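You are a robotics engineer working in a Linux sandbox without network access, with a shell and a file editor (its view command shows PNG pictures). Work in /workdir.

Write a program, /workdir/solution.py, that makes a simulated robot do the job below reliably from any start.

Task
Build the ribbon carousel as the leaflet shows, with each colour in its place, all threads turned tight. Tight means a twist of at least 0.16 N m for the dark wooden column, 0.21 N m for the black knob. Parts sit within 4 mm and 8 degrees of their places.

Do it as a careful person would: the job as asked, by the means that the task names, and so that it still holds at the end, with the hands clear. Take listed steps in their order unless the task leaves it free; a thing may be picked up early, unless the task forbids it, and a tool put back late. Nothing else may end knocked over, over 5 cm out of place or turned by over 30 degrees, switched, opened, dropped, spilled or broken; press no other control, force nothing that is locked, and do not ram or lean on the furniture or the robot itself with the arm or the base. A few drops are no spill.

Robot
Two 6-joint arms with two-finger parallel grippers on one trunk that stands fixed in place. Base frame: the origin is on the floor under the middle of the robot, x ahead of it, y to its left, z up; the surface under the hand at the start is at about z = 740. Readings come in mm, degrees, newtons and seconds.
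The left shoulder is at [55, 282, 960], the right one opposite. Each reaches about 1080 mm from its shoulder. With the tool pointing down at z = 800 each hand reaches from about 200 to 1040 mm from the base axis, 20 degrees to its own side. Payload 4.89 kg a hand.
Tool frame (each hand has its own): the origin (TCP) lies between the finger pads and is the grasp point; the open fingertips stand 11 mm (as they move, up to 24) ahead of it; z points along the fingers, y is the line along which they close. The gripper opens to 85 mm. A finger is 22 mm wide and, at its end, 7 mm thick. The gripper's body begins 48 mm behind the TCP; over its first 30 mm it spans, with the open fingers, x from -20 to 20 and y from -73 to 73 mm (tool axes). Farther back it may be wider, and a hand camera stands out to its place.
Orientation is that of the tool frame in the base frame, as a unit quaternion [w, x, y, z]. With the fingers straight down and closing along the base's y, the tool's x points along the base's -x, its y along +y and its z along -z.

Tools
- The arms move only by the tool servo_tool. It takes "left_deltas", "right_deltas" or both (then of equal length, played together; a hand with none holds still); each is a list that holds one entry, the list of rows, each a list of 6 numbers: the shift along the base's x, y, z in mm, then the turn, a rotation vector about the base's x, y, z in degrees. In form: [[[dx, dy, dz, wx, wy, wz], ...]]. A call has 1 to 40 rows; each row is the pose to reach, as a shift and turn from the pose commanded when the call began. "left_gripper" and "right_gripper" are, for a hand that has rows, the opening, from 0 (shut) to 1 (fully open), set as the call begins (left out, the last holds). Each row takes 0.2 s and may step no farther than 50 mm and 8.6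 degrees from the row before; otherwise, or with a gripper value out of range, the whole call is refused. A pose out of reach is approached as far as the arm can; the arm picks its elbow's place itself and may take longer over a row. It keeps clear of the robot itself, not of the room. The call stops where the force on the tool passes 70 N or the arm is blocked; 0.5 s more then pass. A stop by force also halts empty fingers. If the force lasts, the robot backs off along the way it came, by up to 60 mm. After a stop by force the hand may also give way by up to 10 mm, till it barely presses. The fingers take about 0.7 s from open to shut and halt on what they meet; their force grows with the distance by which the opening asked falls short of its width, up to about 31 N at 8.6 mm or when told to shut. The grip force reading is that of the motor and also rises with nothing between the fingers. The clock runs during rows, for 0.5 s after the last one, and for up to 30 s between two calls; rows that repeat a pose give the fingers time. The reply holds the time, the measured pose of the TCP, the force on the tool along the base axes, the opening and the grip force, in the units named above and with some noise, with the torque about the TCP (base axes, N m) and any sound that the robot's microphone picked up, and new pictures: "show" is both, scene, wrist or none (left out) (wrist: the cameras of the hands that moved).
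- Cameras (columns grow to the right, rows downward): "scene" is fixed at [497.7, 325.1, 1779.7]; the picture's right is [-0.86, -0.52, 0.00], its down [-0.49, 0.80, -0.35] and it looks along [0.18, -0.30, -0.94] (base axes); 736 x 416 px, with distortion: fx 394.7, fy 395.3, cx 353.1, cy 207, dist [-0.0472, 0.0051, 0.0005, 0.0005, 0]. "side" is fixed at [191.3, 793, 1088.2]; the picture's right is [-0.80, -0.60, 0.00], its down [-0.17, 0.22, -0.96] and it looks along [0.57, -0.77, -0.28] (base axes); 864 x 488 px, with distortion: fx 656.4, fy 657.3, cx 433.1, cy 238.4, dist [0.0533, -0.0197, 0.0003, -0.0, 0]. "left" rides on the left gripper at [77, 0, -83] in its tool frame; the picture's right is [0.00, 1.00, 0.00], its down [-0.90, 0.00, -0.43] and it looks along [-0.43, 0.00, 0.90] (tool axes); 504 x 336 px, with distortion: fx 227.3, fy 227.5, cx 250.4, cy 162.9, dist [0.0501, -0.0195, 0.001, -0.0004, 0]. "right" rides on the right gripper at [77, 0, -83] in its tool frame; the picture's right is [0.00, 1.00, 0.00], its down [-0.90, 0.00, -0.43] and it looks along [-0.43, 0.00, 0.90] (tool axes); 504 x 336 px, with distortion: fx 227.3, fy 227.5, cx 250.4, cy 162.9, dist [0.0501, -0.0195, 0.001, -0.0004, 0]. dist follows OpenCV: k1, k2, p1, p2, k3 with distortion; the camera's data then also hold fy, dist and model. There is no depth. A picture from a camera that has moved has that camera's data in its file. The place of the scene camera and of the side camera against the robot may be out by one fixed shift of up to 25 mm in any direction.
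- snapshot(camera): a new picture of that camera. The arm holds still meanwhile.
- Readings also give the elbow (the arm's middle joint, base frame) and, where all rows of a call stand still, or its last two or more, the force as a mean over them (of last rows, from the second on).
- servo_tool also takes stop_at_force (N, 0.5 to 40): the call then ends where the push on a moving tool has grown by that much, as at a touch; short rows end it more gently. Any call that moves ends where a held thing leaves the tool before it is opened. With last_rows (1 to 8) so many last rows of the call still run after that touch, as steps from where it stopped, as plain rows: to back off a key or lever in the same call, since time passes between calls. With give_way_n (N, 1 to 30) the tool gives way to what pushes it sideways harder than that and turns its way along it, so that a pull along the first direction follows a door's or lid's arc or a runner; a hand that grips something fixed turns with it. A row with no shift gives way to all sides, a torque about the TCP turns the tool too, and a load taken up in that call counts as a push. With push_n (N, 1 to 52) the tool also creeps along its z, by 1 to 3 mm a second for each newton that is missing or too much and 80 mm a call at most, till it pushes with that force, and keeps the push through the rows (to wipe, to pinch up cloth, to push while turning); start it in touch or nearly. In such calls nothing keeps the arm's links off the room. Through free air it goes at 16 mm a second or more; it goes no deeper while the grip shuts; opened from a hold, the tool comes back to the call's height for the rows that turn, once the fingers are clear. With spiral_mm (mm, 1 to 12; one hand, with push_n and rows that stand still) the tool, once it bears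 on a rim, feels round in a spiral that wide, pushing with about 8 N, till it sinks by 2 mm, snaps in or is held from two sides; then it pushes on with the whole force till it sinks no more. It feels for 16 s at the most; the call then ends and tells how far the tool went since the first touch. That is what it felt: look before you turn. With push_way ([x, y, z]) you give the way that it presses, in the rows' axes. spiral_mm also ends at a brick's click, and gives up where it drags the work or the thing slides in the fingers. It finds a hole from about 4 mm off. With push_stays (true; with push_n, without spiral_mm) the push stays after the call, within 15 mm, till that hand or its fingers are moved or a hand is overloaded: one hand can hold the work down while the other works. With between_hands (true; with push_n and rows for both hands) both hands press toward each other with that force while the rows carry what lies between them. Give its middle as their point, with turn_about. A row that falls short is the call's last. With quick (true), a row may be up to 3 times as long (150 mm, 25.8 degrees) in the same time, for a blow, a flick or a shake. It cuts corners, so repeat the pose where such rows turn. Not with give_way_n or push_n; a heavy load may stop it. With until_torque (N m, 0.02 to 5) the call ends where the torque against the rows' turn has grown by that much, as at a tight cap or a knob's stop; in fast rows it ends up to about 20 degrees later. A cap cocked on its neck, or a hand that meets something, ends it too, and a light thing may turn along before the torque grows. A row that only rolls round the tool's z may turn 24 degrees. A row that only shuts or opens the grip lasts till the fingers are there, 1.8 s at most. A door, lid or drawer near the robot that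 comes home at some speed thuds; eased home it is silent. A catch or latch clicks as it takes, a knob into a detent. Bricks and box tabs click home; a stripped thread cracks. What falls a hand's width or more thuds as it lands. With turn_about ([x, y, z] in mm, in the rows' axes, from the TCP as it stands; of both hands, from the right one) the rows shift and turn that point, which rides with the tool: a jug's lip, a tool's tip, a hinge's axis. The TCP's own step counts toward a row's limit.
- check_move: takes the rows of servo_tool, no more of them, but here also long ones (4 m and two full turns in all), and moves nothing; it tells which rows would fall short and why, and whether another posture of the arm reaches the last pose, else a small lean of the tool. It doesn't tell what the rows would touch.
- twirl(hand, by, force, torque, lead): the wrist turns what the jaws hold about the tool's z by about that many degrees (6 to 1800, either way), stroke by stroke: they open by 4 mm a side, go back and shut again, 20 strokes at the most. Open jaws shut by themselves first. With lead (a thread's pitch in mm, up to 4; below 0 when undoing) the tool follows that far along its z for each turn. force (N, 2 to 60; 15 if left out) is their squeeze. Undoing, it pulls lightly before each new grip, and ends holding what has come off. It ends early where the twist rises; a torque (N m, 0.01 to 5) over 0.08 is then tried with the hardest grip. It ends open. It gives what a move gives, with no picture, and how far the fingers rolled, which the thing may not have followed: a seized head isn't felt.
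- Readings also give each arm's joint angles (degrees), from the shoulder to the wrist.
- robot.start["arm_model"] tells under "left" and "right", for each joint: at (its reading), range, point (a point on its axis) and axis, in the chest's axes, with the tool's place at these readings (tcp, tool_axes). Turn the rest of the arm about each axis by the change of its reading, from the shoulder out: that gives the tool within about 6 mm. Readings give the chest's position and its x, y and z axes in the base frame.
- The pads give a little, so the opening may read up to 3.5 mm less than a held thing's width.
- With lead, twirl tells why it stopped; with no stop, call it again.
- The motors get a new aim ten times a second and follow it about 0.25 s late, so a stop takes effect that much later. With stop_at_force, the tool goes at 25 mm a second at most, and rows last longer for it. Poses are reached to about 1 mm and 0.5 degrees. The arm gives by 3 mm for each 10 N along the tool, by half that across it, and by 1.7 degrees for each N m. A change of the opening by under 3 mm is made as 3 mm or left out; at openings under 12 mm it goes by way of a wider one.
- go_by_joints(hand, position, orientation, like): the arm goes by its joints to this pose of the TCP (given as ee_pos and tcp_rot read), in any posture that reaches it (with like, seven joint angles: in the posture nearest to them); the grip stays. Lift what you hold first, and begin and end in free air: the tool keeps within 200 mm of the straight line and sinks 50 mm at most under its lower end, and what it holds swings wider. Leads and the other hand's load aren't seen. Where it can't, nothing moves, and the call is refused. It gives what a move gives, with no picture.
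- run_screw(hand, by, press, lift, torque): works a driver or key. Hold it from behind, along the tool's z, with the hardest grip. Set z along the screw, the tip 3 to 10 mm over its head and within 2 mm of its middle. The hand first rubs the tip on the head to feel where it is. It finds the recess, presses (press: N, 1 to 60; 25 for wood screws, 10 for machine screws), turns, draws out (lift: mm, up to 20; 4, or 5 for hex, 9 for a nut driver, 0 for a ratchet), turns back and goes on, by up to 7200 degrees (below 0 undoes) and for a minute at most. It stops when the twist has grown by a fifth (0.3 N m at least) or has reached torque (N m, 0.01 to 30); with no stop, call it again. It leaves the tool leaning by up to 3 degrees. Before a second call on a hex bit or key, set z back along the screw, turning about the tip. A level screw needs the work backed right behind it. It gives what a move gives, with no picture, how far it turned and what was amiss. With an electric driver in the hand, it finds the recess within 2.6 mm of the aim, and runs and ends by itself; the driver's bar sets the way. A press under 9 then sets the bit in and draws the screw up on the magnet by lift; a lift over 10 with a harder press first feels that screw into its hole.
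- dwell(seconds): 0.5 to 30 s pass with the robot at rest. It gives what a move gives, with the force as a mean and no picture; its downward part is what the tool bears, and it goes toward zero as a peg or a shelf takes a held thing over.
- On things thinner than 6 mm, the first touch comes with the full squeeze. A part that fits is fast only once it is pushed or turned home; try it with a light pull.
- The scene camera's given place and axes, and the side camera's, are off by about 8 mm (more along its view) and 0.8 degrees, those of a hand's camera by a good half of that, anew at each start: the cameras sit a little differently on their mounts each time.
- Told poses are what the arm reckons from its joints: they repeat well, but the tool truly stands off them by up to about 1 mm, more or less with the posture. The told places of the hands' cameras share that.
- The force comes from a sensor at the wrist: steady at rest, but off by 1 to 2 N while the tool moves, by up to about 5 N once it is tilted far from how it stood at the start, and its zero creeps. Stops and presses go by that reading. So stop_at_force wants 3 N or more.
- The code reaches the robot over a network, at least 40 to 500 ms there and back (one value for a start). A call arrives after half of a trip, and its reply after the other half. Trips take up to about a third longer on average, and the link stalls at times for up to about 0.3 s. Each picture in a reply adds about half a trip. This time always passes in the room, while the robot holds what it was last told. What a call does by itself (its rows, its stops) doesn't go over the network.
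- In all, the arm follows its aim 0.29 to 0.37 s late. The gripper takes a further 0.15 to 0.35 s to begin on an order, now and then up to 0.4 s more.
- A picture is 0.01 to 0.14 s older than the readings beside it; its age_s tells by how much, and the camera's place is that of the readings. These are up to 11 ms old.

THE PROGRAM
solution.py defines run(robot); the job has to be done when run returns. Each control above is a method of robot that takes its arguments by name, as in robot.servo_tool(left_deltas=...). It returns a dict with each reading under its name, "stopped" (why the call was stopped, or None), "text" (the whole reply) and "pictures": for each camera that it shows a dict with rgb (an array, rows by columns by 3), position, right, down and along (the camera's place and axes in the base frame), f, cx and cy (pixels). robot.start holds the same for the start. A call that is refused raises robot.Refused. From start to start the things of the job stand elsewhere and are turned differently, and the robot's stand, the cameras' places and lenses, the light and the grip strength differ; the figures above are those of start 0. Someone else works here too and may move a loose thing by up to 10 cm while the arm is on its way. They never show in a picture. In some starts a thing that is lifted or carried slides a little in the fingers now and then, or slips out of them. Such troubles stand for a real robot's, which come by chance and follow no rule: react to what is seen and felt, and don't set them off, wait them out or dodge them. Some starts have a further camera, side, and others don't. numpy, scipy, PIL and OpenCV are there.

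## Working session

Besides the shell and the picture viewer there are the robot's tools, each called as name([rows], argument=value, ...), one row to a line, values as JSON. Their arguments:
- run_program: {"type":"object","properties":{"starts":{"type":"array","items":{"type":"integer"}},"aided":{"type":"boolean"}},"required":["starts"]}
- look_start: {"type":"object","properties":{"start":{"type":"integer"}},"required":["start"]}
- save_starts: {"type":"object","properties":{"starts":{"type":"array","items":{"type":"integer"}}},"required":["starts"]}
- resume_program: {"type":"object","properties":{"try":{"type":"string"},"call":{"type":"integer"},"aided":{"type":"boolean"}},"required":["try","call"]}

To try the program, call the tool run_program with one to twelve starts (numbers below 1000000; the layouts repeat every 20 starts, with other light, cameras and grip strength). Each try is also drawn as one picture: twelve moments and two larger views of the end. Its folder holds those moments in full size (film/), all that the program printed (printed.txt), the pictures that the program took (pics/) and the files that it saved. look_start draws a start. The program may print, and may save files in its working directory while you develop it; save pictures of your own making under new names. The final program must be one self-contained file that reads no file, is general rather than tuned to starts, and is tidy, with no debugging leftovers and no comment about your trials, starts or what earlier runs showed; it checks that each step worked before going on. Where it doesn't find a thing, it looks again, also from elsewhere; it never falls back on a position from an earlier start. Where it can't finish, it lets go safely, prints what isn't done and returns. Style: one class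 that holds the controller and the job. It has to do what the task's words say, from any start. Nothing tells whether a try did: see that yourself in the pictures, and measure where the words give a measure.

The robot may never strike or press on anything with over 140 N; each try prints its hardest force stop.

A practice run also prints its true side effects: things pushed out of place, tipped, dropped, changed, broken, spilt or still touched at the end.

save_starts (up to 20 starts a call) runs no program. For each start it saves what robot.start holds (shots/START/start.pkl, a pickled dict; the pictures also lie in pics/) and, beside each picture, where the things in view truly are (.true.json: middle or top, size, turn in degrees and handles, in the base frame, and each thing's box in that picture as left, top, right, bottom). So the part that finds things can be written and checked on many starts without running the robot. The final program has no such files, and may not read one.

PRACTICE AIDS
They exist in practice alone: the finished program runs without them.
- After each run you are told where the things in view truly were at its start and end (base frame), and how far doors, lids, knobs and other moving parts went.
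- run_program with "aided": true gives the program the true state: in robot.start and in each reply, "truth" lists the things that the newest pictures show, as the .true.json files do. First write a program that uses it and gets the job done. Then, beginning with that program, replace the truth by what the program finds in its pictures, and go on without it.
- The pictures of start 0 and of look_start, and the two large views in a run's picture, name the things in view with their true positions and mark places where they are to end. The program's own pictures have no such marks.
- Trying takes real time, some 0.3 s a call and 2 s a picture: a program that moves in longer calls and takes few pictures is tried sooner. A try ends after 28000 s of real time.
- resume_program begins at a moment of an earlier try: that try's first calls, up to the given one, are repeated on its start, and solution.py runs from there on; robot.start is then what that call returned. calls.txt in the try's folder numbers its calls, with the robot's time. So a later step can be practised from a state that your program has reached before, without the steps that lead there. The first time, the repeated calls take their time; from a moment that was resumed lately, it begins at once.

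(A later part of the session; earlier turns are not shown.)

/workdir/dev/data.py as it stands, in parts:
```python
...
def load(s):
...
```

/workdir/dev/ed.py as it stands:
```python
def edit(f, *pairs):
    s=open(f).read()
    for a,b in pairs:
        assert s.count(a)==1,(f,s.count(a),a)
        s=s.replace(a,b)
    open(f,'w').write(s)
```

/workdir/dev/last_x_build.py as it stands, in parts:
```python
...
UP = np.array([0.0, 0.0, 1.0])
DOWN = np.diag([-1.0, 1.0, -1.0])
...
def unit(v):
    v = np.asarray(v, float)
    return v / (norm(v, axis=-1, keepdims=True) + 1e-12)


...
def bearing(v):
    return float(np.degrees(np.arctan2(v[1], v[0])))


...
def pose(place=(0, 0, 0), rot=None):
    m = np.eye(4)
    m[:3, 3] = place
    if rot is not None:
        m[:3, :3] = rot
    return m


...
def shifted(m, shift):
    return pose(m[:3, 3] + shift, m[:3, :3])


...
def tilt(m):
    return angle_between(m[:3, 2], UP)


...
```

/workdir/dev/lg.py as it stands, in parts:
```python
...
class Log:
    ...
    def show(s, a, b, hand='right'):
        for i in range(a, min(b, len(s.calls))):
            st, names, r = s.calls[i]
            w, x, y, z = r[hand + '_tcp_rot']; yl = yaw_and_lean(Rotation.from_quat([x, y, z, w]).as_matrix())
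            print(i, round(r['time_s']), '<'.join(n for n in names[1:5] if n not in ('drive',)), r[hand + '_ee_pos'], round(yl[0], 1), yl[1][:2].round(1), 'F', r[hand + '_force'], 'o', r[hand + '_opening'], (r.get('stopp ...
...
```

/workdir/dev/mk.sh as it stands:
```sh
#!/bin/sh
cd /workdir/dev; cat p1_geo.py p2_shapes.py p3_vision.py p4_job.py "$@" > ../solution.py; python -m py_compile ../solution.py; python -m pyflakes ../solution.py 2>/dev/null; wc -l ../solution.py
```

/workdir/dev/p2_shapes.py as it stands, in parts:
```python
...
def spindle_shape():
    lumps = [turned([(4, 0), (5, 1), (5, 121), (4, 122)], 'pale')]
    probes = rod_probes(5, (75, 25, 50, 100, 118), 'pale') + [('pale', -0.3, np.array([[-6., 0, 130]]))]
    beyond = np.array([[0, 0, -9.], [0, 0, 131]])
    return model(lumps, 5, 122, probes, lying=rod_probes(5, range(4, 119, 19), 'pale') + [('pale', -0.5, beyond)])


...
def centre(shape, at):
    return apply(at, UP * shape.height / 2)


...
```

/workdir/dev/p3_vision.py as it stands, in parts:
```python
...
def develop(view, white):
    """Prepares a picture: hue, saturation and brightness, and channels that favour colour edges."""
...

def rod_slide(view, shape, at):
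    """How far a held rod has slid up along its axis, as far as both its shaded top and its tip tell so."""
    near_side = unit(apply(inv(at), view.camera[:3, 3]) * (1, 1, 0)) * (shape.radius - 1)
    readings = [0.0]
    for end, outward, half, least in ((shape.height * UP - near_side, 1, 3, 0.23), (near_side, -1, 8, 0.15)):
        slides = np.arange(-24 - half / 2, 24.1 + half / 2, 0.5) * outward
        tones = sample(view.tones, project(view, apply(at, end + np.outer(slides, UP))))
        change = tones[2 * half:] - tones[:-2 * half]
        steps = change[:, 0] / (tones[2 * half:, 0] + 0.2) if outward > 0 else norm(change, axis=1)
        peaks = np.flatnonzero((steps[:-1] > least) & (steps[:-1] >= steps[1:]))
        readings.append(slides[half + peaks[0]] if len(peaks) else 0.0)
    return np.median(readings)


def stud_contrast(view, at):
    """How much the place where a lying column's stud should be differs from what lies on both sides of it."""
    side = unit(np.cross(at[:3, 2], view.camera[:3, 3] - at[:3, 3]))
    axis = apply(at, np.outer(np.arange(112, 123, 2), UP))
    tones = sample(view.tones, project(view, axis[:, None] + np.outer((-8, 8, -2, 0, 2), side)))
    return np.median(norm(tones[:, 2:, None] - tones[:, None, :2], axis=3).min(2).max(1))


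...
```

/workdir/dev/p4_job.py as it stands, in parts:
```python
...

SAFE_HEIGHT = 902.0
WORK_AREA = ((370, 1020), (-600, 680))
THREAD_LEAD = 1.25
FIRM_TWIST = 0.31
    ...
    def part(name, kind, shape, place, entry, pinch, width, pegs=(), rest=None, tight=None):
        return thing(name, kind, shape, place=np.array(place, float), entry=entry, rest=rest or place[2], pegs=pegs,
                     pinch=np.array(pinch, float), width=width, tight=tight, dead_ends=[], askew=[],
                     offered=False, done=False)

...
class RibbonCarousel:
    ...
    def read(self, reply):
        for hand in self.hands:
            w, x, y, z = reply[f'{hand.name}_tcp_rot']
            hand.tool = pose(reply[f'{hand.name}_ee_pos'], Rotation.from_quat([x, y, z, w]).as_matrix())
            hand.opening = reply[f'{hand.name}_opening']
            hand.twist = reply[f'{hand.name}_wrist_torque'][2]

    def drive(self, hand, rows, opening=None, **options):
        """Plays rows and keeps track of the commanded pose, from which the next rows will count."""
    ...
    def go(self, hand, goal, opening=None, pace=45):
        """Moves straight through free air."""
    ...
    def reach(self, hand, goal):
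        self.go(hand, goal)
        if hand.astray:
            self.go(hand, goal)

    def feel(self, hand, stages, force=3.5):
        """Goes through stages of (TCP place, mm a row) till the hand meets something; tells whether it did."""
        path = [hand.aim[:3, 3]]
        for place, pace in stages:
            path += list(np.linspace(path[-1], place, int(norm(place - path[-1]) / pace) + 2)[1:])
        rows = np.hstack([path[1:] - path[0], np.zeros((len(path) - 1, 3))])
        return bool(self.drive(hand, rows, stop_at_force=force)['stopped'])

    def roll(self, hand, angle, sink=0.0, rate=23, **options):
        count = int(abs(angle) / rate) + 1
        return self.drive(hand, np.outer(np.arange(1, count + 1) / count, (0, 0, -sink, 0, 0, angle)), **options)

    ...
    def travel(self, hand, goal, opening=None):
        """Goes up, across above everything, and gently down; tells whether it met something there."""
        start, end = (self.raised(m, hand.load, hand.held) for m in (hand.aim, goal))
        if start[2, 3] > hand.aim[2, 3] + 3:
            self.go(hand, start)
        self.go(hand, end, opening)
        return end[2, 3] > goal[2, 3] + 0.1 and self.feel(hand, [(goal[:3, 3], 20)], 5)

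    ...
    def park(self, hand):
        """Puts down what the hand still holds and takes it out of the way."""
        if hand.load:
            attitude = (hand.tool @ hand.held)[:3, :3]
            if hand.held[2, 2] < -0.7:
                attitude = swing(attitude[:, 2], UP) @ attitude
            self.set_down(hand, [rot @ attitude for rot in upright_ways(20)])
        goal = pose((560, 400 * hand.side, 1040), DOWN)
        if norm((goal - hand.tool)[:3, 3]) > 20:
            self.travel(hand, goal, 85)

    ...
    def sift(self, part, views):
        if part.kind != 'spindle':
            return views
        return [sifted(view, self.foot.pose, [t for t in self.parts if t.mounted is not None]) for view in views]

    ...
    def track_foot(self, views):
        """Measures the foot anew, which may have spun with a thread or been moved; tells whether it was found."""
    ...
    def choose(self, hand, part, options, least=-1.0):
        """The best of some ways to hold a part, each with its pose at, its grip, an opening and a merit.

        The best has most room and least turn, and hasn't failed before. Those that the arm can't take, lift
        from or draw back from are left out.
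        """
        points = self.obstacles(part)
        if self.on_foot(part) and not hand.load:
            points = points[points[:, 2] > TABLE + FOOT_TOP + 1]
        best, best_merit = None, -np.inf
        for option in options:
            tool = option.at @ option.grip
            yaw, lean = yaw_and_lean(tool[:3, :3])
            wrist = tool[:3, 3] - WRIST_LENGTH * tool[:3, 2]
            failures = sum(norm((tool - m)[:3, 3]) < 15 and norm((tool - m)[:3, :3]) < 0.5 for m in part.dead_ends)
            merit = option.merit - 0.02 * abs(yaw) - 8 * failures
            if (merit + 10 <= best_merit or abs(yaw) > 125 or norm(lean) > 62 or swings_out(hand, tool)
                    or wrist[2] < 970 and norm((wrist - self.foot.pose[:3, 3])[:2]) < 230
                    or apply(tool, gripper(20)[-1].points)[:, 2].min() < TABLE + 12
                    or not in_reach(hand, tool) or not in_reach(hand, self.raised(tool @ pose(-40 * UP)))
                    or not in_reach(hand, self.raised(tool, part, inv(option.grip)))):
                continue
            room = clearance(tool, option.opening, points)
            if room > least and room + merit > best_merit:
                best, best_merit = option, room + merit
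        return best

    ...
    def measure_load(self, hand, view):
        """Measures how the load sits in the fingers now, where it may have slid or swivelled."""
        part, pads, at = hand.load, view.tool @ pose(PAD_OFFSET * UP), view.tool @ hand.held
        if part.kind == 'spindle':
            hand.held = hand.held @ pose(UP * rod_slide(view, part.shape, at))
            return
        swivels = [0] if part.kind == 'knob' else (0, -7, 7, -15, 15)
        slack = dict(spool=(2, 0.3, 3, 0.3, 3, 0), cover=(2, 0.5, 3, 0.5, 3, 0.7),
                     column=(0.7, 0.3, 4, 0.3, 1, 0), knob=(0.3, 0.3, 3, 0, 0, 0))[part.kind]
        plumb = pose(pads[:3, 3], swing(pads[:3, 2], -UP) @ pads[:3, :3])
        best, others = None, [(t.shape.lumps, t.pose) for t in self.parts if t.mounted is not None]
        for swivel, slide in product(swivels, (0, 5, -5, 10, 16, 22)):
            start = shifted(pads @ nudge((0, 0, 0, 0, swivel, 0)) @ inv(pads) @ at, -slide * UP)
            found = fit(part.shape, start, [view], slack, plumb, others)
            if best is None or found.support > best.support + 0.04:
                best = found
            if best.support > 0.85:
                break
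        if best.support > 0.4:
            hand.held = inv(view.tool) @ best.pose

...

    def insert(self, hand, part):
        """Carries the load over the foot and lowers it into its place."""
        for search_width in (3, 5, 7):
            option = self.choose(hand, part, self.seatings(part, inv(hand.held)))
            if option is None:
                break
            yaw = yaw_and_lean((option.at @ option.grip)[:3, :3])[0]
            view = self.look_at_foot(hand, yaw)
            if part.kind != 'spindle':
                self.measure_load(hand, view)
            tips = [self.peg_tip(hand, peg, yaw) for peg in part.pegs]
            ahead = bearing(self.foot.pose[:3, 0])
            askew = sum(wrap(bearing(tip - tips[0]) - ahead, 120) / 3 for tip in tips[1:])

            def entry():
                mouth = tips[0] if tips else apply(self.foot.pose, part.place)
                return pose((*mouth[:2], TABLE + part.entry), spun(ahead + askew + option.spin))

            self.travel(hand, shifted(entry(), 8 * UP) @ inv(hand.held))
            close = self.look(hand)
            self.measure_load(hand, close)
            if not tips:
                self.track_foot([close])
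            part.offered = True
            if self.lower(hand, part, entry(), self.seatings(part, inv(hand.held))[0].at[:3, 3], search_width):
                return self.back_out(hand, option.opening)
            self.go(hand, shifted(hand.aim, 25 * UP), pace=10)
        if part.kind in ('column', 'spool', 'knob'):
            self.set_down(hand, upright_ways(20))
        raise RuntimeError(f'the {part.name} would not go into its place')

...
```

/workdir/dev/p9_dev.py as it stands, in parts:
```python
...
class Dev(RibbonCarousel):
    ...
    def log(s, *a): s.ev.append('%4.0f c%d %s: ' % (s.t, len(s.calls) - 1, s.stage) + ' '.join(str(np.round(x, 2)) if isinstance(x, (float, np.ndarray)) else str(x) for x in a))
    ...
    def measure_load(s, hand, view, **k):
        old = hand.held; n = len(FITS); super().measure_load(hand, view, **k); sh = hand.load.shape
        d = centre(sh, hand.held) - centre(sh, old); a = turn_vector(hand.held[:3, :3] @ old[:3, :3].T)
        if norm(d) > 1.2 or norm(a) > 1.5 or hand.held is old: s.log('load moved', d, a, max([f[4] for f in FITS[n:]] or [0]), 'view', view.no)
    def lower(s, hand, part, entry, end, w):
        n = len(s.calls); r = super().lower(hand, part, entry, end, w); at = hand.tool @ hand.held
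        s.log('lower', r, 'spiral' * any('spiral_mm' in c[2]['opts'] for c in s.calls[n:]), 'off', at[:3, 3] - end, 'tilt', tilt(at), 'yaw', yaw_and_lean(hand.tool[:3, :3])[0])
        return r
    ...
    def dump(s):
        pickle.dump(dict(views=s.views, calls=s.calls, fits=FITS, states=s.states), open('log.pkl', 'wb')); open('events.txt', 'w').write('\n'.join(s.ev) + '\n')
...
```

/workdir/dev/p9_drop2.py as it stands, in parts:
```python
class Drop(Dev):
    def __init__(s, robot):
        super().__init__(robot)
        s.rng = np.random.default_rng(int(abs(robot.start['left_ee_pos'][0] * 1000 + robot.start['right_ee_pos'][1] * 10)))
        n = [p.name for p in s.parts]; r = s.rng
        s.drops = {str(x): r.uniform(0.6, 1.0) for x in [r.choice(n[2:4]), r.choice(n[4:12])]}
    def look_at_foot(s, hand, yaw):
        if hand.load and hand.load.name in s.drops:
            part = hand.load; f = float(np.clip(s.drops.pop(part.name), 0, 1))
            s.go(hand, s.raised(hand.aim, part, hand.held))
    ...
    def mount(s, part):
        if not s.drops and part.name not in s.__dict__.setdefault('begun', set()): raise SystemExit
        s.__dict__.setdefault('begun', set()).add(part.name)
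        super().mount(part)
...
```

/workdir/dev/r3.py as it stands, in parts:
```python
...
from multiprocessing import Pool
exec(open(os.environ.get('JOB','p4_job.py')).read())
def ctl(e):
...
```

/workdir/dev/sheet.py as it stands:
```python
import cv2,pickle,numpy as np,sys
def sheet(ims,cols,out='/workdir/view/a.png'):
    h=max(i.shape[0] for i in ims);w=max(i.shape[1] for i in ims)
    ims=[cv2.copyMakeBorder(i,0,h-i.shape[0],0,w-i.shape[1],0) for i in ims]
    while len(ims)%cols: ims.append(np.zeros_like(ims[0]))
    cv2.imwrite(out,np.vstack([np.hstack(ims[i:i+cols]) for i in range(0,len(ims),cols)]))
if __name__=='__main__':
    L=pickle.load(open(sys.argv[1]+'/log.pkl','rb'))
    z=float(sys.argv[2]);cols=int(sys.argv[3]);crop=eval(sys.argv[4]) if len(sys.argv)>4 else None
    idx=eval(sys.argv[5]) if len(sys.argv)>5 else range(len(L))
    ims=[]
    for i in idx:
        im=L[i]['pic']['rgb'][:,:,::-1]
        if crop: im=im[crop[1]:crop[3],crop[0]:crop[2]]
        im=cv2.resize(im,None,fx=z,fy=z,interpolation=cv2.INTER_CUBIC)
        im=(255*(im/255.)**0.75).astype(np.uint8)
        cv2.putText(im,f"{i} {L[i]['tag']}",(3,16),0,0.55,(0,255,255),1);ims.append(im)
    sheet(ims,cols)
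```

```bash
cd /workdir/runs && for s in 257 253 256; do echo == $s; awk '/DROP/{f=1} f' 034_start$s/events.txt | grep -v "tip " | cut -c1-175 | head -34; done
```

```text
== 257
 392 c203 right spindle: DROP 0.84 [613.53   7.49 887.06] foot [598.6   76.12]
 394 c204 right spindle: NOTE heard thud, thud
 395 c205 right spindle: TROUBLE the right spindle left the fingers
 395 c205 right spindle: begin
 410 c215 right spindle: take yaw/lean -32.06 [0.39 0.62 0.  ] pitch 90.0 open 26 at [664.14 155.89 744.45] tilt 89.27
 445 c229 right spindle: set_down [704.57  -6.65 744.8 ] [-0.5  -0.86  0.  ]
 456 c236 right spindle: take yaw/lean -120.29 [ 47.66 -27.84   0.  ] pitch 35.0 open 26 at [707.44  -8.67 746.51] tilt 90.2
 470 c240 right spindle: TROUBLE the right spindle has moved
 470 c240 right spindle: begin
 494 c254 right spindle: take yaw/lean 57.01 [-29.51  19.16   0.  ] pitch 55.0 open 26 at [ 710.44 -110.76  745.17] tilt 90.19
 522 c267 right spindle: NOTE right hand out of reach, approached as far as the arm can row 1 (row 1: the arm would meet the other arm; short by 20.0 mm and 0.0 degrees)
 524 c269 right spindle: TROUBLE the rows must be a list of 1 to 40 entries
 524 c269 right spindle: begin
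 531 c273 right spindle: NOTE right hand out of reach, approached as far as the arm can row 1 (row 1: the arm would meet the other arm; short by 20.0 mm and 0.0 degrees)
 533 c275 right spindle: TROUBLE the rows must be a list of 1 to 40 entries
 533 c275 right spindle: begin
 540 c279 right spindle: NOTE right hand out of reach, approached as far as the arm can row 1 (row 1: the arm would meet the other arm; short by 18.0 mm and 0.0 degrees)
 542 c281 right spindle: TROUBLE the rows must be a list of 1 to 40 entries
 542 c281 right spindle: begin
 548 c285 right spindle: NOTE right hand out of reach, approached as far as the arm can row 1 (row 1: the arm would meet the other arm; short by 20.0 mm and 0.0 degrees)
 550 c287 right spindle: TROUBLE the rows must be a list of 1 to 40 entries
 550 c287 right spindle: begin
 557 c291 right spindle: NOTE right hand out of reach, approached as far as the arm can row 1 (row 1: the arm would meet the other arm; short by 18.0 mm and 0.0 degrees)
 559 c293 right spindle: TROUBLE the rows must be a list of 1 to 40 entries
 559 c293 right spindle: begin
 566 c297 right spindle: NOTE right hand out of reach, approached as far as the arm can row 1 (row 1: the arm would meet the other arm; short by 18.0 mm and 0.0 degrees)
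 568 c299 right spindle: TROUBLE the rows must be a list of 1 to 40 entries
 584 c304 right spindle: NOTE heard thud
 584 c304 right spindle: set_down [ 601.39 -262.94  745.28] [-0.   -0.01  1.  ]
== 253
 344 c181 left spindle: DROP 0.63 [705.88 -43.17 890.66] foot [663.72  97.61]
 345 c182 left spindle: NOTE heard thud
 348 c183 left spindle: TROUBLE the left spindle left the fingers
 348 c183 left spindle: begin
 409 c217 left spindle: take yaw/lean 91.64 [-55.81  -1.6    0.  ] pitch 35.0 open 26 at [730.25 -39.84 765.86] tilt 90.83
 442 c231 left spindle: NOTE travel touched [ 701.8  126.1 1013.3] [701.53 125.37 897.57]
 444 c233 left spindle: TROUBLE the rows must be a list of 1 to 40 entries
 444 c233 left spindle: begin
 454 c237 left spindle: NOTE travel touched [702.  125.3 901.5] [701.94 125.23 897.57]
 477 c243 left spindle: lower False spiral off [-1.43  0.2  11.7 ] tilt 0.36 yaw 36.15
 515 c255 left spindle: lower False spiral off [-0.17  3.88 11.02] tilt 0.2 yaw 38.96
 553 c267 left spindle: lower False spiral off [-1.65  2.39 10.61] tilt 1.08 yaw 39.8
 554 c268 left spindle: TROUBLE the left spindle would not go into its place
 554 c268 left spindle: begin
 574 c279 left spindle: lower False spiral off [ 0.25  0.38 10.64] tilt 0.16 yaw 36.45
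 612 c291 left spindle: lower False spiral off [1.75 0.76 9.62] tilt 1.04 yaw 34.21
 634 c303 left spindle: lower False spiral off [-0.7   0.18  9.92] tilt 0.24 yaw 36.03
 635 c304 left spindle: TROUBLE the left spindle would not go into its place
 635 c304 left spindle: begin
 672 c315 left spindle: lower False spiral off [0.21 2.4  9.47] tilt 0.35 yaw 36.34
 709 c327 left spindle: lower False spiral off [1.23 2.96 8.81] tilt 0.12 yaw 39.87
 729 c337 left spindle: lower False  off [-0.76 -0.11  8.85] tilt 0.19 yaw 37.21
 730 c338 left spindle: TROUBLE the left spindle would not go into its place
 730 c338 left spindle: begin
 748 c347 left spindle: lower False  off [-0.18 -0.33  8.83] tilt 0.05 yaw 37.33
 786 c359 left spindle: lower False spiral off [2.77 1.87 8.21] tilt 0.82 yaw 37.14
 805 c369 left spindle: lower False  off [0.05 0.45 8.15] tilt 0.39 yaw 35.69
 806 c370 left spindle: TROUBLE the left spindle would not go into its place
 806 c370 left spindle: begin
 842 c381 left spindle: lower True spiral off [-0.54  1.77  7.67] tilt 0.52 yaw 35.84
 848 c386 right spindle: begin
 855 c390 right spindle: take yaw/lean -0.0 [ 0. -0.  0.] pitch 0.0 open 26 at [ 581.81 -271.53  746.27] tilt 0.0
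 886 c407 right spindle: lower True  off [0.33 0.23 0.27] tilt 0.17 yaw 5.16
 892 c412 blue spool: begin
== 256
 380 c185 left spindle: DROP 0.62 [ 777.87 -152.59  890.48] foot [772.76 -16.04]
 381 c186 left spindle: NOTE heard thud
 383 c187 left spindle: TROUBLE the left spindle left the fingers
 383 c187 left spindle: begin
 399 c197 left spindle: take yaw/lean -20.84 [0.3  0.78 0.  ] pitch 90.0 open 26 at [ 779.92 -163.21  745.12] tilt 89.17
 436 c211 left spindle: set_down [653.52 -42.51 745.02] [-0.5   0.86  0.  ]
 446 c218 left spindle: take yaw/lean 120.0 [-38.49 -22.22   0.  ] pitch 45.0 open 26 at [654.95 -41.38 745.37] tilt 89.44
 493 c236 left spindle: lower True  off [-0.07 -0.34  0.35] tilt 0.21 yaw -21.09
 500 c241 right spindle: begin
 507 c245 right spindle: take yaw/lean -0.0 [ 0. -0.  0.] pitch 0.0 open 26 at [ 812.88 -380.84  745.41] tilt 0.0
 558 c263 right spindle: load moved [  0.    0.  -15.5] [0. 0. 0.] 0 view 60
 558 c263 right spindle: lower False spiral off [-2.15  0.03 14.94] tilt 0.32 yaw -5.62
 595 c274 right spindle: lower False spiral off [ 2.56 -1.72 13.63] tilt 0.16 yaw -3.67
 608 c280 right spindle: NOTE travel touched [717.7 -13.  890.3] [717.38 -12.77 884.96]
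 630 c285 right spindle: load moved [-0.  -0.   5.5] [0. 0. 0.] 0 view 66
 630 c285 right spindle: lower False spiral off [ 5.04 -0.58 12.84] tilt 0.26 yaw -5.16
 632 c286 right spindle: TROUBLE the right spindle would not go into its place
 632 c286 right spindle: begin
 665 c296 right spindle: load moved [-0. -0.  3.] [0. 0. 0.] 0 view 69
 665 c296 right spindle: lower False spiral off [ 1.44  2.27 19.74] tilt 0.34 yaw -6.88
 679 c303 right spindle: load moved [-0.  -0.   2.5] [0. 0. 0.] 0 view 71
 697 c307 right spindle: load moved [ 0.   0.  -7.5] [0. 0. 0.] 0 view 72
 698 c308 right spindle: lower False spiral off [ 3.88 -0.46 11.37] tilt 1.34 yaw -5.39
 712 c315 right spindle: load moved [-0.  -0.   4.5] [0. 0. 0.] 0 view 74
 728 c319 right spindle: load moved [ 0.   0.  -5.5] [0. 0. 0.] 0 view 75
 729 c320 right spindle: lower False spiral off [ 4.13 -0.62 11.64] tilt 0.36 yaw -5.27
 731 c321 right spindle: TROUBLE the right spindle would not go into its place
 731 c321 right spindle: begin
 743 c327 right spindle: load moved [-0.  -0.   5.5] [0. 0. 0.] 0 view 77
 758 c332 right spindle: lower True spiral off [ 3.76 -0.34  5.45] tilt 0.97 yaw -5.04
 765 c337 blue spool: begin
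 775 c342 blue spool: take yaw/lean -0.0 [ 0. -0.  0.] pitch 0.0 open 64 at [822.99 309.02 746.33] tilt 0.0
 814 c361 blue spool: lower True  off [ 0.27 -0.45 -1.63] tilt 0.29 yaw -5.04
 822 c366 red spool: begin
```

```bash
cd /workdir/dev && cat > r4.py <<'EOF'
from lg import *
import sys
st,a,b=sys.argv[1],int(sys.argv[2]),int(sys.argv[3])
L=Log(st); sh=spindle_shape()
for i,e in enumerate(L.views):
    if a<=e['call']<=b and e['load']:
        at=e['v']['tool']@e['held']; c=centre(sh,at)
        t=min([t for t in e['truth'] if 'spindle' in t['name']],key=lambda t:norm(c-t['centre']),default=None)
        f=[t for t in e['truth'] if 'foot' in t['name']]
        print(i,'c',e['call'],e['v']['fr'],'belief',c.round(1),'true-belief',t and (t['centre']-c).round(1),t and t['tilt'],'foot',f and (f[0]['centre'][:2],f[0]['yaw']), 'bel',e['poses']['foot'][:2,3].round(1),round(bearing(e['poses']['foot'][:3,0])-90,1))
EOF
python r4.py 034_start253 217 270; python r4.py 034_start256 245 335; python - <<'EOF'
import sys; sys.path.insert(0,'/workdir/dev')
from lg import *
Log('034_start256').show(246,276)
EOF
```

```text
58 c 229 look_at_foot belief [665.6  99.  954.3] true-belief [-12.6  -8.  -21.3] 144 foot ([664.0, 99.0], -174.0) bel [663.7  97.6] -174.0
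59 c 232 insert belief [707.6 130.2 960.8] true-belief [-18.6 -13.2 -20.8] 156 foot ([664.0, 99.0], -174.0) bel [663.7  97.7] -173.8
60 c 235 look_at_foot belief [667.2  99.2 964.2] true-belief [  8.8   7.8 -19.2] 170 foot ([664.0, 99.0], -174.0) bel [663.7  97.7] -173.8
61 c 238 insert belief [707.2 129.4 848.9] true-belief [  1.8   1.6 -11.9] 178 foot ([664.0, 99.0], -174.0) bel [664.   97.7] -174.0
62 c 242 lower belief [707.6 129.7 832.8] true-belief [  0.4   1.3 -11.8] 180 foot ([664.0, 99.0], -174.0) bel [665.1  97.1] -173.9
63 c 247 look_at_foot belief [666.7  98.9 954.3] true-belief [ -4.7  -1.9 -10.3] 145 foot ([664.0, 99.0], -174.0) bel [665.1  97.1] -173.9
64 c 250 insert belief [706.8 129.1 844.7] true-belief [  0.2   0.9 -11.7] 180 foot ([664.0, 99.0], -174.0) bel [663.9  97.6] -174.0
65 c 254 lower belief [707.5 132.7 832.1] true-belief [  0.5   1.3 -11.1] 179 foot ([665.0, 101.0], -174.0) bel [664.6  97.2] -173.9
66 c 259 look_at_foot belief [667.3  98.8 954.1] true-belief [-5.3 -2.8 -9.1] 145 foot ([665.0, 102.0], -174.0) bel [664.6  97.2] -173.9
67 c 262 insert belief [708.7 132.8 844.9] true-belief [  0.3   1.2 -10.9] 180 foot ([665.0, 102.0], -174.0) bel [665.  100.5] -173.6
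68 c 266 lower belief [706.3 134.3 831.6] true-belief [  0.7   0.7 -10.6] 178 foot ([665.0, 103.0], -174.0) bel [665.8  99.8] -173.5
58 c 256 look_at_foot belief [799.1 -18.4 962.7] true-belief [ 0.9 -0.6  0.3] 0 foot ([773.0, -17.0], -155.0) bel [772.3 -16.3] -155.8
59 c 259 insert belief [718.6 -10.3 845.7] true-belief [ 0.4  0.3 -0.7] 0 foot ([773.0, -17.0], -155.0) bel [772.5 -16.2] -155.9
60 c 263 lower belief [716.7 -11.4 820.4] true-belief [ 1.3 -0.6  0.6] 1 foot ([773.0, -17.0], -155.0) bel [772.8 -17.1] -155.8
61 c 267 look_at_foot belief [799.9 -19.1 963. ] true-belief [  1.1   0.1 -15. ] 1 foot ([772.0, -17.0], -155.0) bel [772.8 -17.1] -155.8
62 c 270 insert belief [718.  -11.3 844.9] true-belief [  1.   -0.7 -14.9] 0 foot ([772.0, -17.0], -155.0) bel [771.9 -16.6] -155.8
63 c 274 lower belief [721.  -13.3 835.1] true-belief [ -1.    0.3 -14.1] 2 foot ([772.0, -18.0], -155.0) bel [772.1 -17.1] -155.8
64 c 278 look_at_foot belief [799.1 -20.  962.9] true-belief [ -1.1  -0.  -13.9] 3 foot ([772.0, -18.0], -155.0) bel [772.1 -17.1] -155.8
65 c 281 insert belief [717.9 -13.2 850.3] true-belief [ -1.9   0.2 -13.3] 3 foot ([772.0, -18.0], -155.0) bel [771.4 -17.8] -155.3
66 c 285 lower belief [722.7 -13.7 839.3] true-belief [ -1.7  -0.3 -12.3] 3 foot ([772.0, -18.0], -155.0) bel [771.6 -18.3] -155.3
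67 c 289 look_at_foot belief [798.3 -21.1 963. ] true-belief [-1.3  0.1 -7. ] 4 foot ([772.0, -18.0], -155.0) bel [771.6 -18.3] -155.3
68 c 292 insert belief [717.8 -12.1 844.8] true-belief [-1.8  0.1 -6.8] 4 foot ([772.0, -18.0], -155.0) bel [771.4 -17.7] -155.4
69 c 296 lower belief [719.2 -10.6 843.7] true-belief [-1.2 -0.4 -6.7] 3 foot ([772.0, -18.0], -155.0) bel [771.5 -18.3] -155.3
70 c 300 look_at_foot belief [798.9 -21.2 962.5] true-belief [-0.9  0.2 -3.5] 2 foot ([772.0, -18.0], -155.0) bel [771.5 -18.3] -155.3
71 c 303 insert belief [718.1 -12.1 845.6] true-belief [-1.1  0.1 -3.6] 2 foot ([772.0, -18.0], -155.0) bel [771.4 -17.7] -155.4
72 c 307 lower belief [721.3 -12.7 825.1] true-belief [-1.3 -0.3 -1.1] 3 foot ([772.0, -18.0], -155.0) bel [771.5 -18.4] -155.4
73 c 312 look_at_foot belief [797.9 -21.  962.7] true-belief [-0.9  0.  -8.7] 3 foot ([772.0, -18.0], -155.0) bel [771.5 -18.4] -155.4
74 c 315 insert belief [717.9 -12.3 845.1] true-belief [-0.9  0.3 -8.1] 3 foot ([772.0, -18.0], -155.0) bel [771.3 -17.5] -155.4
75 c 319 lower belief [721.3 -13.7 827.2] true-belief [-1.3 -0.3 -3.2] 2 foot ([772.0, -18.0], -155.0) bel [771.1 -18.3] -155.5
76 c 324 look_at_foot belief [797.9 -21.4 962.7] true-belief [-0.9 -0.6 -8.7] 3 foot ([772.0, -18.0], -155.0) bel [771.1 -18.3] -155.5
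77 c 327 insert belief [718.5 -12.1 845.9] true-belief [-1.5  0.1 -8.9] 3 foot ([772.0, -18.0], -155.0) bel [771.6 -17.6] -155.3
78 c 331 lower belief [721.1 -14.4 826.5] true-belief [-1.1  0.4 -3.5] 2 foot ([772.0, -18.0], -155.0) bel [771.8 -18.3] -155.4
246 509 go<travel<take<fetch [813.4, -381.0, 926.7] -0.0 [ 0.1 -0.1] F [-1.0, -0.1, 0.1] o 26.0 
247 511 feel<travel<take<fetch [813.1, -380.9, 909.5] -0.0 [ 0. -0.] F [-0.7, 0.2, 1.0] o 26.0 
248 512 stay<look<take<fetch [813.1, -381.0, 909.5] -0.0 [ 0. -0.] F [-0.7, 0.3, 1.0] o 26.0 
249 513 go<reach<take<fetch [813.1, -381.0, 909.5] -0.0 [ 0. -0.] F [-0.9, 0.3, 1.0] o 26.0 
250 516 feel<take<fetch<mount [812.6, -381.1, 862.0] -0.0 [ 0. -0.] F [-0.9, 0.0, 0.7] o 26.0 
251 517 stay<look<take<fetch [812.6, -381.0, 862.1] -0.0 [ 0. -0.] F [-0.7, 0.2, 0.6] o 26.0 
252 519 stay<close_on<take<fetch [812.6, -380.9, 862.2] -0.0 [ 0. -0.] F [-0.8, -0.1, 0.4] o 10.1 
253 520 go<take<fetch<mount [813.0, -380.8, 892.5] -0.0 [ 0. -0.] F [-0.2, -0.3, 0.2] o 10.1 
254 522 go<travel<look_from<look_down [813.1, -380.9, 1018.4] -0.0 [ 0. -0.] F [-0.1, 0.0, 0.1] o 10.1 
255 525 go<travel<look_from<look_down [799.0, -18.4, 1017.5] -5.8 [0.1 0.3] F [-0.3, -0.4, 0.5] o 10.1 
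256 526 stay<look<look_from<look_down [799.0, -18.5, 1017.7] -5.8 [0.1 0.2] F [-0.5, -0.2, 0.6] o 10.1 
257 527 go<travel<insert<mount [718.4, -10.8, 1018.1] -5.8 [0.1 0.2] F [-0.5, 0.1, 0.5] o 10.1 
258 533 feel<travel<insert<mount [718.5, -10.4, 900.8] -5.8 [0.1 0.2] F [-0.5, -0.1, 0.6] o 10.1 
259 534 stay<look<insert<mount [718.5, -10.4, 900.7] -5.8 [0.1 0.2] F [-0.3, 0.0, 0.4] o 10.1 
260 536 go<reach<lower<insert [718.5, -11.4, 900.3] -5.8 [-0.4 -0.3] F [-0.4, -0.1, 0.3] o 10.1 
261 538 feel<down_to<lower<insert [718.0, -10.7, 890.1] -5.8 [-0.4 -0.3] F [-0.4, -0.3, 0.3] o 10.1 stopped in row 11 (right hand): the force on the t
262 557 lower<insert<mount<attempt [716.1, -11.0, 875.4] -5.6 [-0.2 -0.3] F [0.6, -0.8, 5.8] o 10.1 
263 558 stay<look<lower<insert [716.2, -11.1, 875.4] -5.6 [-0.2 -0.2] F [0.7, -0.7, 5.9] o 10.1 
264 560 go<insert<mount<attempt [714.8, -11.3, 897.5] -5.6 [-0.2 -0.2] F [-0.3, -0.1, 0.1] o 10.1 
265 562 go<travel<look_from<look_down [715.2, -11.2, 1002.5] -5.6 [-0.2 -0.2] F [-0.5, -0.3, 0.2] o 10.1 
266 563 go<travel<look_from<look_down [799.8, -19.2, 1003.0] -6.1 [0.2 0.2] F [-0.4, 0.0, 0.2] o 10.1 
267 564 stay<look<look_from<look_down [799.8, -19.2, 1002.5] -6.1 [0.2 0.2] F [-0.7, 0.0, 0.7] o 10.1 
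268 566 go<travel<insert<mount [717.7, -11.7, 1002.7] -6.1 [0.2 0.2] F [-0.2, 0.3, 0.2] o 10.1 
269 571 feel<travel<insert<mount [717.9, -11.4, 884.4] -6.1 [0.1 0.3] F [-0.9, -0.5, 0.6] o 10.1 
270 572 stay<look<insert<mount [717.9, -11.4, 884.4] -6.1 [0.1 0.3] F [-0.8, -0.5, 0.2] o 10.1 
271 574 go<reach<lower<insert [717.5, -11.4, 884.4] -5.6 [ 0.1 -0. ] F [-1.6, -0.5, 0.4] o 10.1 
272 576 feel<down_to<lower<insert [718.3, -11.8, 875.3] -5.6 [ 0.2 -0.2] F [-0.6, -0.1, 1.2] o 10.1 stopped in row 10 (right hand): the force on the t
273 594 lower<insert<mount<attempt [720.8, -13.1, 874.6] -3.7 [-0.1  0.1] F [-4.0, -0.1, 5.3] o 10.1 
274 595 stay<look<lower<insert [720.8, -13.2, 874.6] -3.7 [-0.1  0.1] F [-4.0, 0.0, 4.9] o 10.1 
275 597 go<insert<mount<attempt [722.2, -13.2, 897.5] -3.8 [-0.  -0.1] F [-0.7, 0.1, 0.2] o 10.1 
```

```bash
cd /workdir/dev && cat > r5.py <<'EOF'
from lg import *
import sys,glob
sh=spindle_shape(); out=[]
for d in sorted(glob.glob('/workdir/runs/0[123][0-9]_start*/log.pkl')):
    run=d.split('/')[-2]
    if int(run[:3])<15 or run[:3] in('023','026','027','028','029','030'): continue
    try: L=Log(run)
    except Exception as e: continue
    for i,e in enumerate(L.views):
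        if e['load'] and 'spindle' in e['load'] and e['v'].get('fr') in('insert','lower') and e['truth']:
            at=e['v']['tool']@e['held']; c=centre(sh,at)
            t=min([t for t in e['truth'] if 'spindle' in t['name']],key=lambda t:norm(c-t['centre']),default=None)
            if t is None or norm(c-t['centre'])>30: continue
            out.append(dict(run=run,no=i,fr=e['v']['fr'],v=e['v'],white=e['white'],at=at,err=np.array(t['centre'])-c,tilt=t['tilt'],pitch=180-tilt(e['held']),call=e['call']))
pickle.dump(out,open('rods.pkl','wb')); print(len(out))
EOF
time python r5.py; cat > r6.py <<'EOF'
from eng import *
R=pickle.load(open('rods.pkl','rb')); sh=spindle_shape()
from collections import Counter
C=Counter(); bad=[]
for r in R:
    v=Record(**r['v']); develop(v,r['white']); s=rod_slide(v,sh,r['at']); t=r['err'][2]
    key=(r['fr'],'slant' if r['pitch']>20 else 'plain','slid' if abs(t)>3 else 'still','ok' if abs(s-t)<3.5 else 'WRONG'); C[key]+=1
    if key[3]=='WRONG' and r['run']!='034_start253': bad.append('%s/%d %s p%.0f true%+.0f read%+.0f'%(r['run'].replace('_start','/'),r['no'],r['fr'][0],r['pitch'],t,s))
for k in sorted(C): print(k,C[k])
print('; '.join(bad))
EOF
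python r6.py
```

```text
369
('insert', 'plain', 'slid', 'WRONG') 10
('insert', 'plain', 'slid', 'ok') 6
('insert', 'plain', 'still', 'ok') 242
('insert', 'slant', 'slid', 'WRONG') 13
('insert', 'slant', 'slid', 'ok') 2
('insert', 'slant', 'still', 'WRONG') 1
('insert', 'slant', 'still', 'ok') 36
('lower', 'plain', 'slid', 'WRONG') 8
('lower', 'plain', 'still', 'WRONG') 3
('lower', 'plain', 'still', 'ok') 33
('lower', 'slant', 'slid', 'WRONG') 10
('lower', 'slant', 'still', 'ok') 5
015/82/34 l p6 true-4 read+6; 015/82/43 i p0 true-16 read-10; 015/84/39 i p0 true-18 read-10; 016/108/33 i p24 true+1 read-3; 016/108/96 l p16 true+4 read+0; 020/215/58 i p0 true-14 read+0; 020/215/59 l p0 true-13 read+0; 020/216/67 l p0 true+1 read+15; 020/216/69 i p0 true-13 read-6; 020/216/71 i p0 true-8 read-4; 034/256/60 l p0 true+1 read+16; 034/256/62 i p0 true-15 read+0; 034/256/63 l p0 true-14 read-0; 034/256/65 i p0 true-13 read+0; 034/256/66 l p0 true-12 read-6; 034/256/68 i p0 true-7 read+0; 034/256/69 l p0 true-7 read-3; 034/256/72 l p0 true-1 read+8; 034/256/74 i p0 true-8 read-4; 034/256/75 l p0 true-3 read+6; 034/256/78 l p0 true-4 read+0; 034/258/52 i p0 true-16 read-11
real	0m26.682s
user	0m17.992s
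sys	0m5.099s
```

```bash
cd /workdir/dev && cat > r7.py <<'EOF'
from lg import *
import glob
res=[]
for d in sorted(glob.glob('/workdir/runs/0[123][0-9]_start*/log.pkl')):
    run=d.split('/')[-2]
    if int(run[:3])<15 or run[:3] in('023','026','027','028','029','030'): continue
    try: L=Log(run)
    except Exception: continue
    best={}
    for i,(st,names,r) in enumerate(L.calls):
        for h,side in(('left',1),('right',-1)):
            if h+'_deltas' not in r['opts'] and 'aim' in r['opts'] and norm(r['opts']['aim'][:3,3]-r[h+'_ee_pos'])>400: pass
            w,x,y,z=r[h+'_tcp_rot']; R=Rotation.from_quat([x,y,z,w]).as_matrix(); wr=np.array(r[h+'_ee_pos'])-242*R[:,2]
            met=any('other arm' in str(v) and k.startswith(h) for k,v in r.items())
            k=(h,met)
            if -side*wr[1]>190 or met:
                if k not in best or (-side*wr[1]>best[k][0])!=met: best[k]=(-side*wr[1],wr.round(),i)
    for k,v in best.items(): res.append((round(v[0]),run,k,v[1],v[2]))
for r in sorted(res,key=lambda r:-r[0])[:16]: print(*r)
print([r for r in res if r[2][1]])
EOF
python r7.py
```

```text
350 020_start224 ('right', False) [451. 350. 925.] 597
322 021_start240 ('right', False) [431. 322. 929.] 627
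297 034_start257 ('right', False) [ 537.  297. 1152.] 284
296 034_start260 ('right', False) [ 523.  296. 1168.] 372
295 034_start257 ('right', True) [ 535.  295. 1151.] 267
289 016_start108 ('right', False) [ 573.  289. 1168.] 343
230 021_start233 ('left', False) [ 633. -230. 1065.] 357
229 017_start121 ('right', False) [ 656.  229. 1168.] 777
226 021_start246 ('right', False) [495. 226. 930.] 659
225 020_start219 ('right', False) [ 352.  225. 1065.] 556
224 034_start256 ('right', False) [502. 224. 968.] 222
223 034_start253 ('left', False) [ 650. -223. 1173.] 668
221 021_start239 ('right', False) [347. 221. 927.] 641
212 015_start91 ('right', False) [ 657.  212. 1187.] 441
212 024_start158 ('right', False) [ 665.  212. 1189.] 473
212 031_start98 ('right', False) [ 664.  212. 1189.] 450
[(295, '034_start257', ('right', True), array([ 535.,  295., 1151.]), 267)]
```

```bash
cd /workdir/dev && python - <<'EOF'
from ed import edit
s=open('p3_vision.py').read()
a=s.index('def rod_slide('); b=s.index('def stud_contrast(')
open('p3_vision.py','w').write(s[:a]+s[b:])
edit('p4_job.py',
("""SAFE_HEIGHT = 902.0
""","""SAFE_HEIGHT = 902.0
PARKING = np.array([560.0, 400.0, 1040.0])
"""),
("""        path = [hand.aim[:3, 3]]
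        for place, pace in stages:
            path += list(np.linspace(path[-1], place, int(norm(place - path[-1]) / pace) + 2)[1:])
        rows = np.hstack([path[1:] - path[0], np.zeros((len(path) - 1, 3))])
        return bool(self.drive(hand, rows, stop_at_force=force)['stopped'])
""","""        path = [hand.aim[:3, 3]]
        for place, pace in stages:
            path += list(np.linspace(path[-1], place, int(norm(place - path[-1]) / pace) + 2)[1:])
        for first in range(1, len(path), 40):
            shifts = path[first:first + 40] - hand.aim[:3, 3]
            if self.drive(hand, np.hstack([shifts, 0 * shifts]), stop_at_force=force)['stopped']:
                return True
        return False
"""),
("goal = pose((560, 400 * hand.side, 1040), DOWN)","goal = pose(PARKING * (1, hand.side, 1), DOWN)"),
("""                    or wrist[2] < 970 and""","""                    or norm((wrist - PARKING * (1, -hand.side, 1))[:2]) < 150
                    or wrist[2] < 970 and"""),
("""        if part.kind == 'spindle':
            hand.held = hand.held @ pose(UP * rod_slide(view, part.shape, at))
            return
""","""        if part.kind == 'spindle':
            return
"""),
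('''        """Measures how the load sits in the fingers now, where it may have slid or swivelled."""''',
 '''        """Sees how the load sits in the fingers now, where it may have slid or swivelled. A spindle is too thin."""'''),
("""            if part.kind != 'spindle':
                self.measure_load(hand, view)
            tips""","""            self.measure_load(hand, view)
            tips"""),
("""            self.travel(hand, shifted(entry(), 8 * UP) @ inv(hand.held))
""","""            self.travel(hand, shifted(entry(), (30 if part.kind == 'spindle' else 8) * UP) @ inv(hand.held))
"""),
("""                self.track_foot([close])
            part.offered""","""                self.track_foot([close])
            if part.kind == 'spindle':
                self.tap(hand, entry())
            part.offered"""),
("""    def insert(self, hand, part):""",'''    def tap(self, hand, entry):
        """Feels how far a spindle has slid in the fingers by setting its end gently on its socket's rim."""
        rim = shifted(entry, 9.5 * unit((entry - self.foot.pose)[:3, 3] * (1, 1, 0))) @ inv(hand.held)
        self.reach(hand, shifted(rim, (hand.aim - rim)[2, 3] * UP))
        if self.feel(hand, [(rim[:3, 3] - 12 * UP, 1.2)]):
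            hand.held = hand.held @ pose(UP * (rim - hand.tool)[2, 3])
        self.go(hand, shifted(entry, 5 * UP) @ inv(hand.held) if hand.astray else hand.aim)

    def insert(self, hand, part):'''))
edit('p4_job.py',
("""        self.go(hand, shifted(entry, 5 * UP) @ inv(hand.held) if hand.astray else hand.aim)
""","""        self.go(hand, shifted(hand.aim, 6 * UP))
"""))
edit('p9_dev.py',("    def lower(s, hand","""    def tap(s, hand, entry):
        old = hand.held; super().tap(hand, entry); s.log('tap', (inv(old) @ hand.held)[2, 3])
    def lower(s, hand"""),
("if norm(d) > 1.2 or norm(a) > 1.5 or hand.held is old:","if hand.load.kind != 'spindle' and (norm(d) > 1.2 or norm(a) > 1.5 or hand.held is old):"))
EOF
grep -n "def tap" -A8 p4_job.py; grep -n "part.kind != 'spindle'" p4_job.py; python - <<'EOF'
import sys; sys.path.insert(0,'/workdir/dev')
from lg import *
for r in ('015_start82','015_start84','020_start215','034_start258','020_start216','034_start256'):
    c=Log(r).calls[0][2]; print(r,int(abs(c['left_ee_pos'][0]*1000+c['right_ee_pos'][1]*10)))
EOF
```

```text
643:    def tap(self, hand, entry):
644-        """Feels how far a spindle has slid in the fingers by setting its end gently on its socket's rim."""
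645-        rim = shifted(entry, 9.5 * unit((entry - self.foot.pose)[:3, 3] * (1, 1, 0))) @ inv(hand.held)
646-        self.reach(hand, shifted(rim, (hand.aim - rim)[2, 3] * UP))
647-        if self.feel(hand, [(rim[:3, 3] - 12 * UP, 1.2)]):
648-            hand.held = hand.held @ pose(UP * (rim - hand.tool)[2, 3])
649-        self.go(hand, shifted(hand.aim, 6 * UP))
650-
651-    def insert(self, hand, part):
221:        if part.kind != 'spindle':
578:            if part.kind != 'spindle':
015_start82 573894
015_start84 666204
020_start215 640340
034_start258 569072
020_start216 717845
034_start256 622076
```

```bash
cd /workdir/dev && python - <<'EOF'
from ed import edit
edit('p9_drop2.py',
("""        s.drops = {str(x): r.uniform(0.6, 1.0) for x in [r.choice(n[2:4]), r.choice(n[4:12])]}
""","""        s.drops = {str(x): r.uniform(0.6, 1.0) for x in [r.choice(n[2:4]), r.choice(n[4:12])]}
        s.plain = int(abs(robot.start['left_ee_pos'][0] * 1000 + robot.start['right_ee_pos'][1] * 10)) in (573894, 666204, 640340)
        s.drops = {} if s.plain else dict(list(s.drops.items())[:1])
"""),
("if not s.drops and part.name not in s.__dict__.setdefault('begun', set()): raise SystemExit","if part.name == 'red spool': raise SystemExit"))
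EOF
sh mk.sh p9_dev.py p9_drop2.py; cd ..
```

```text
1541 ../solution.py
```

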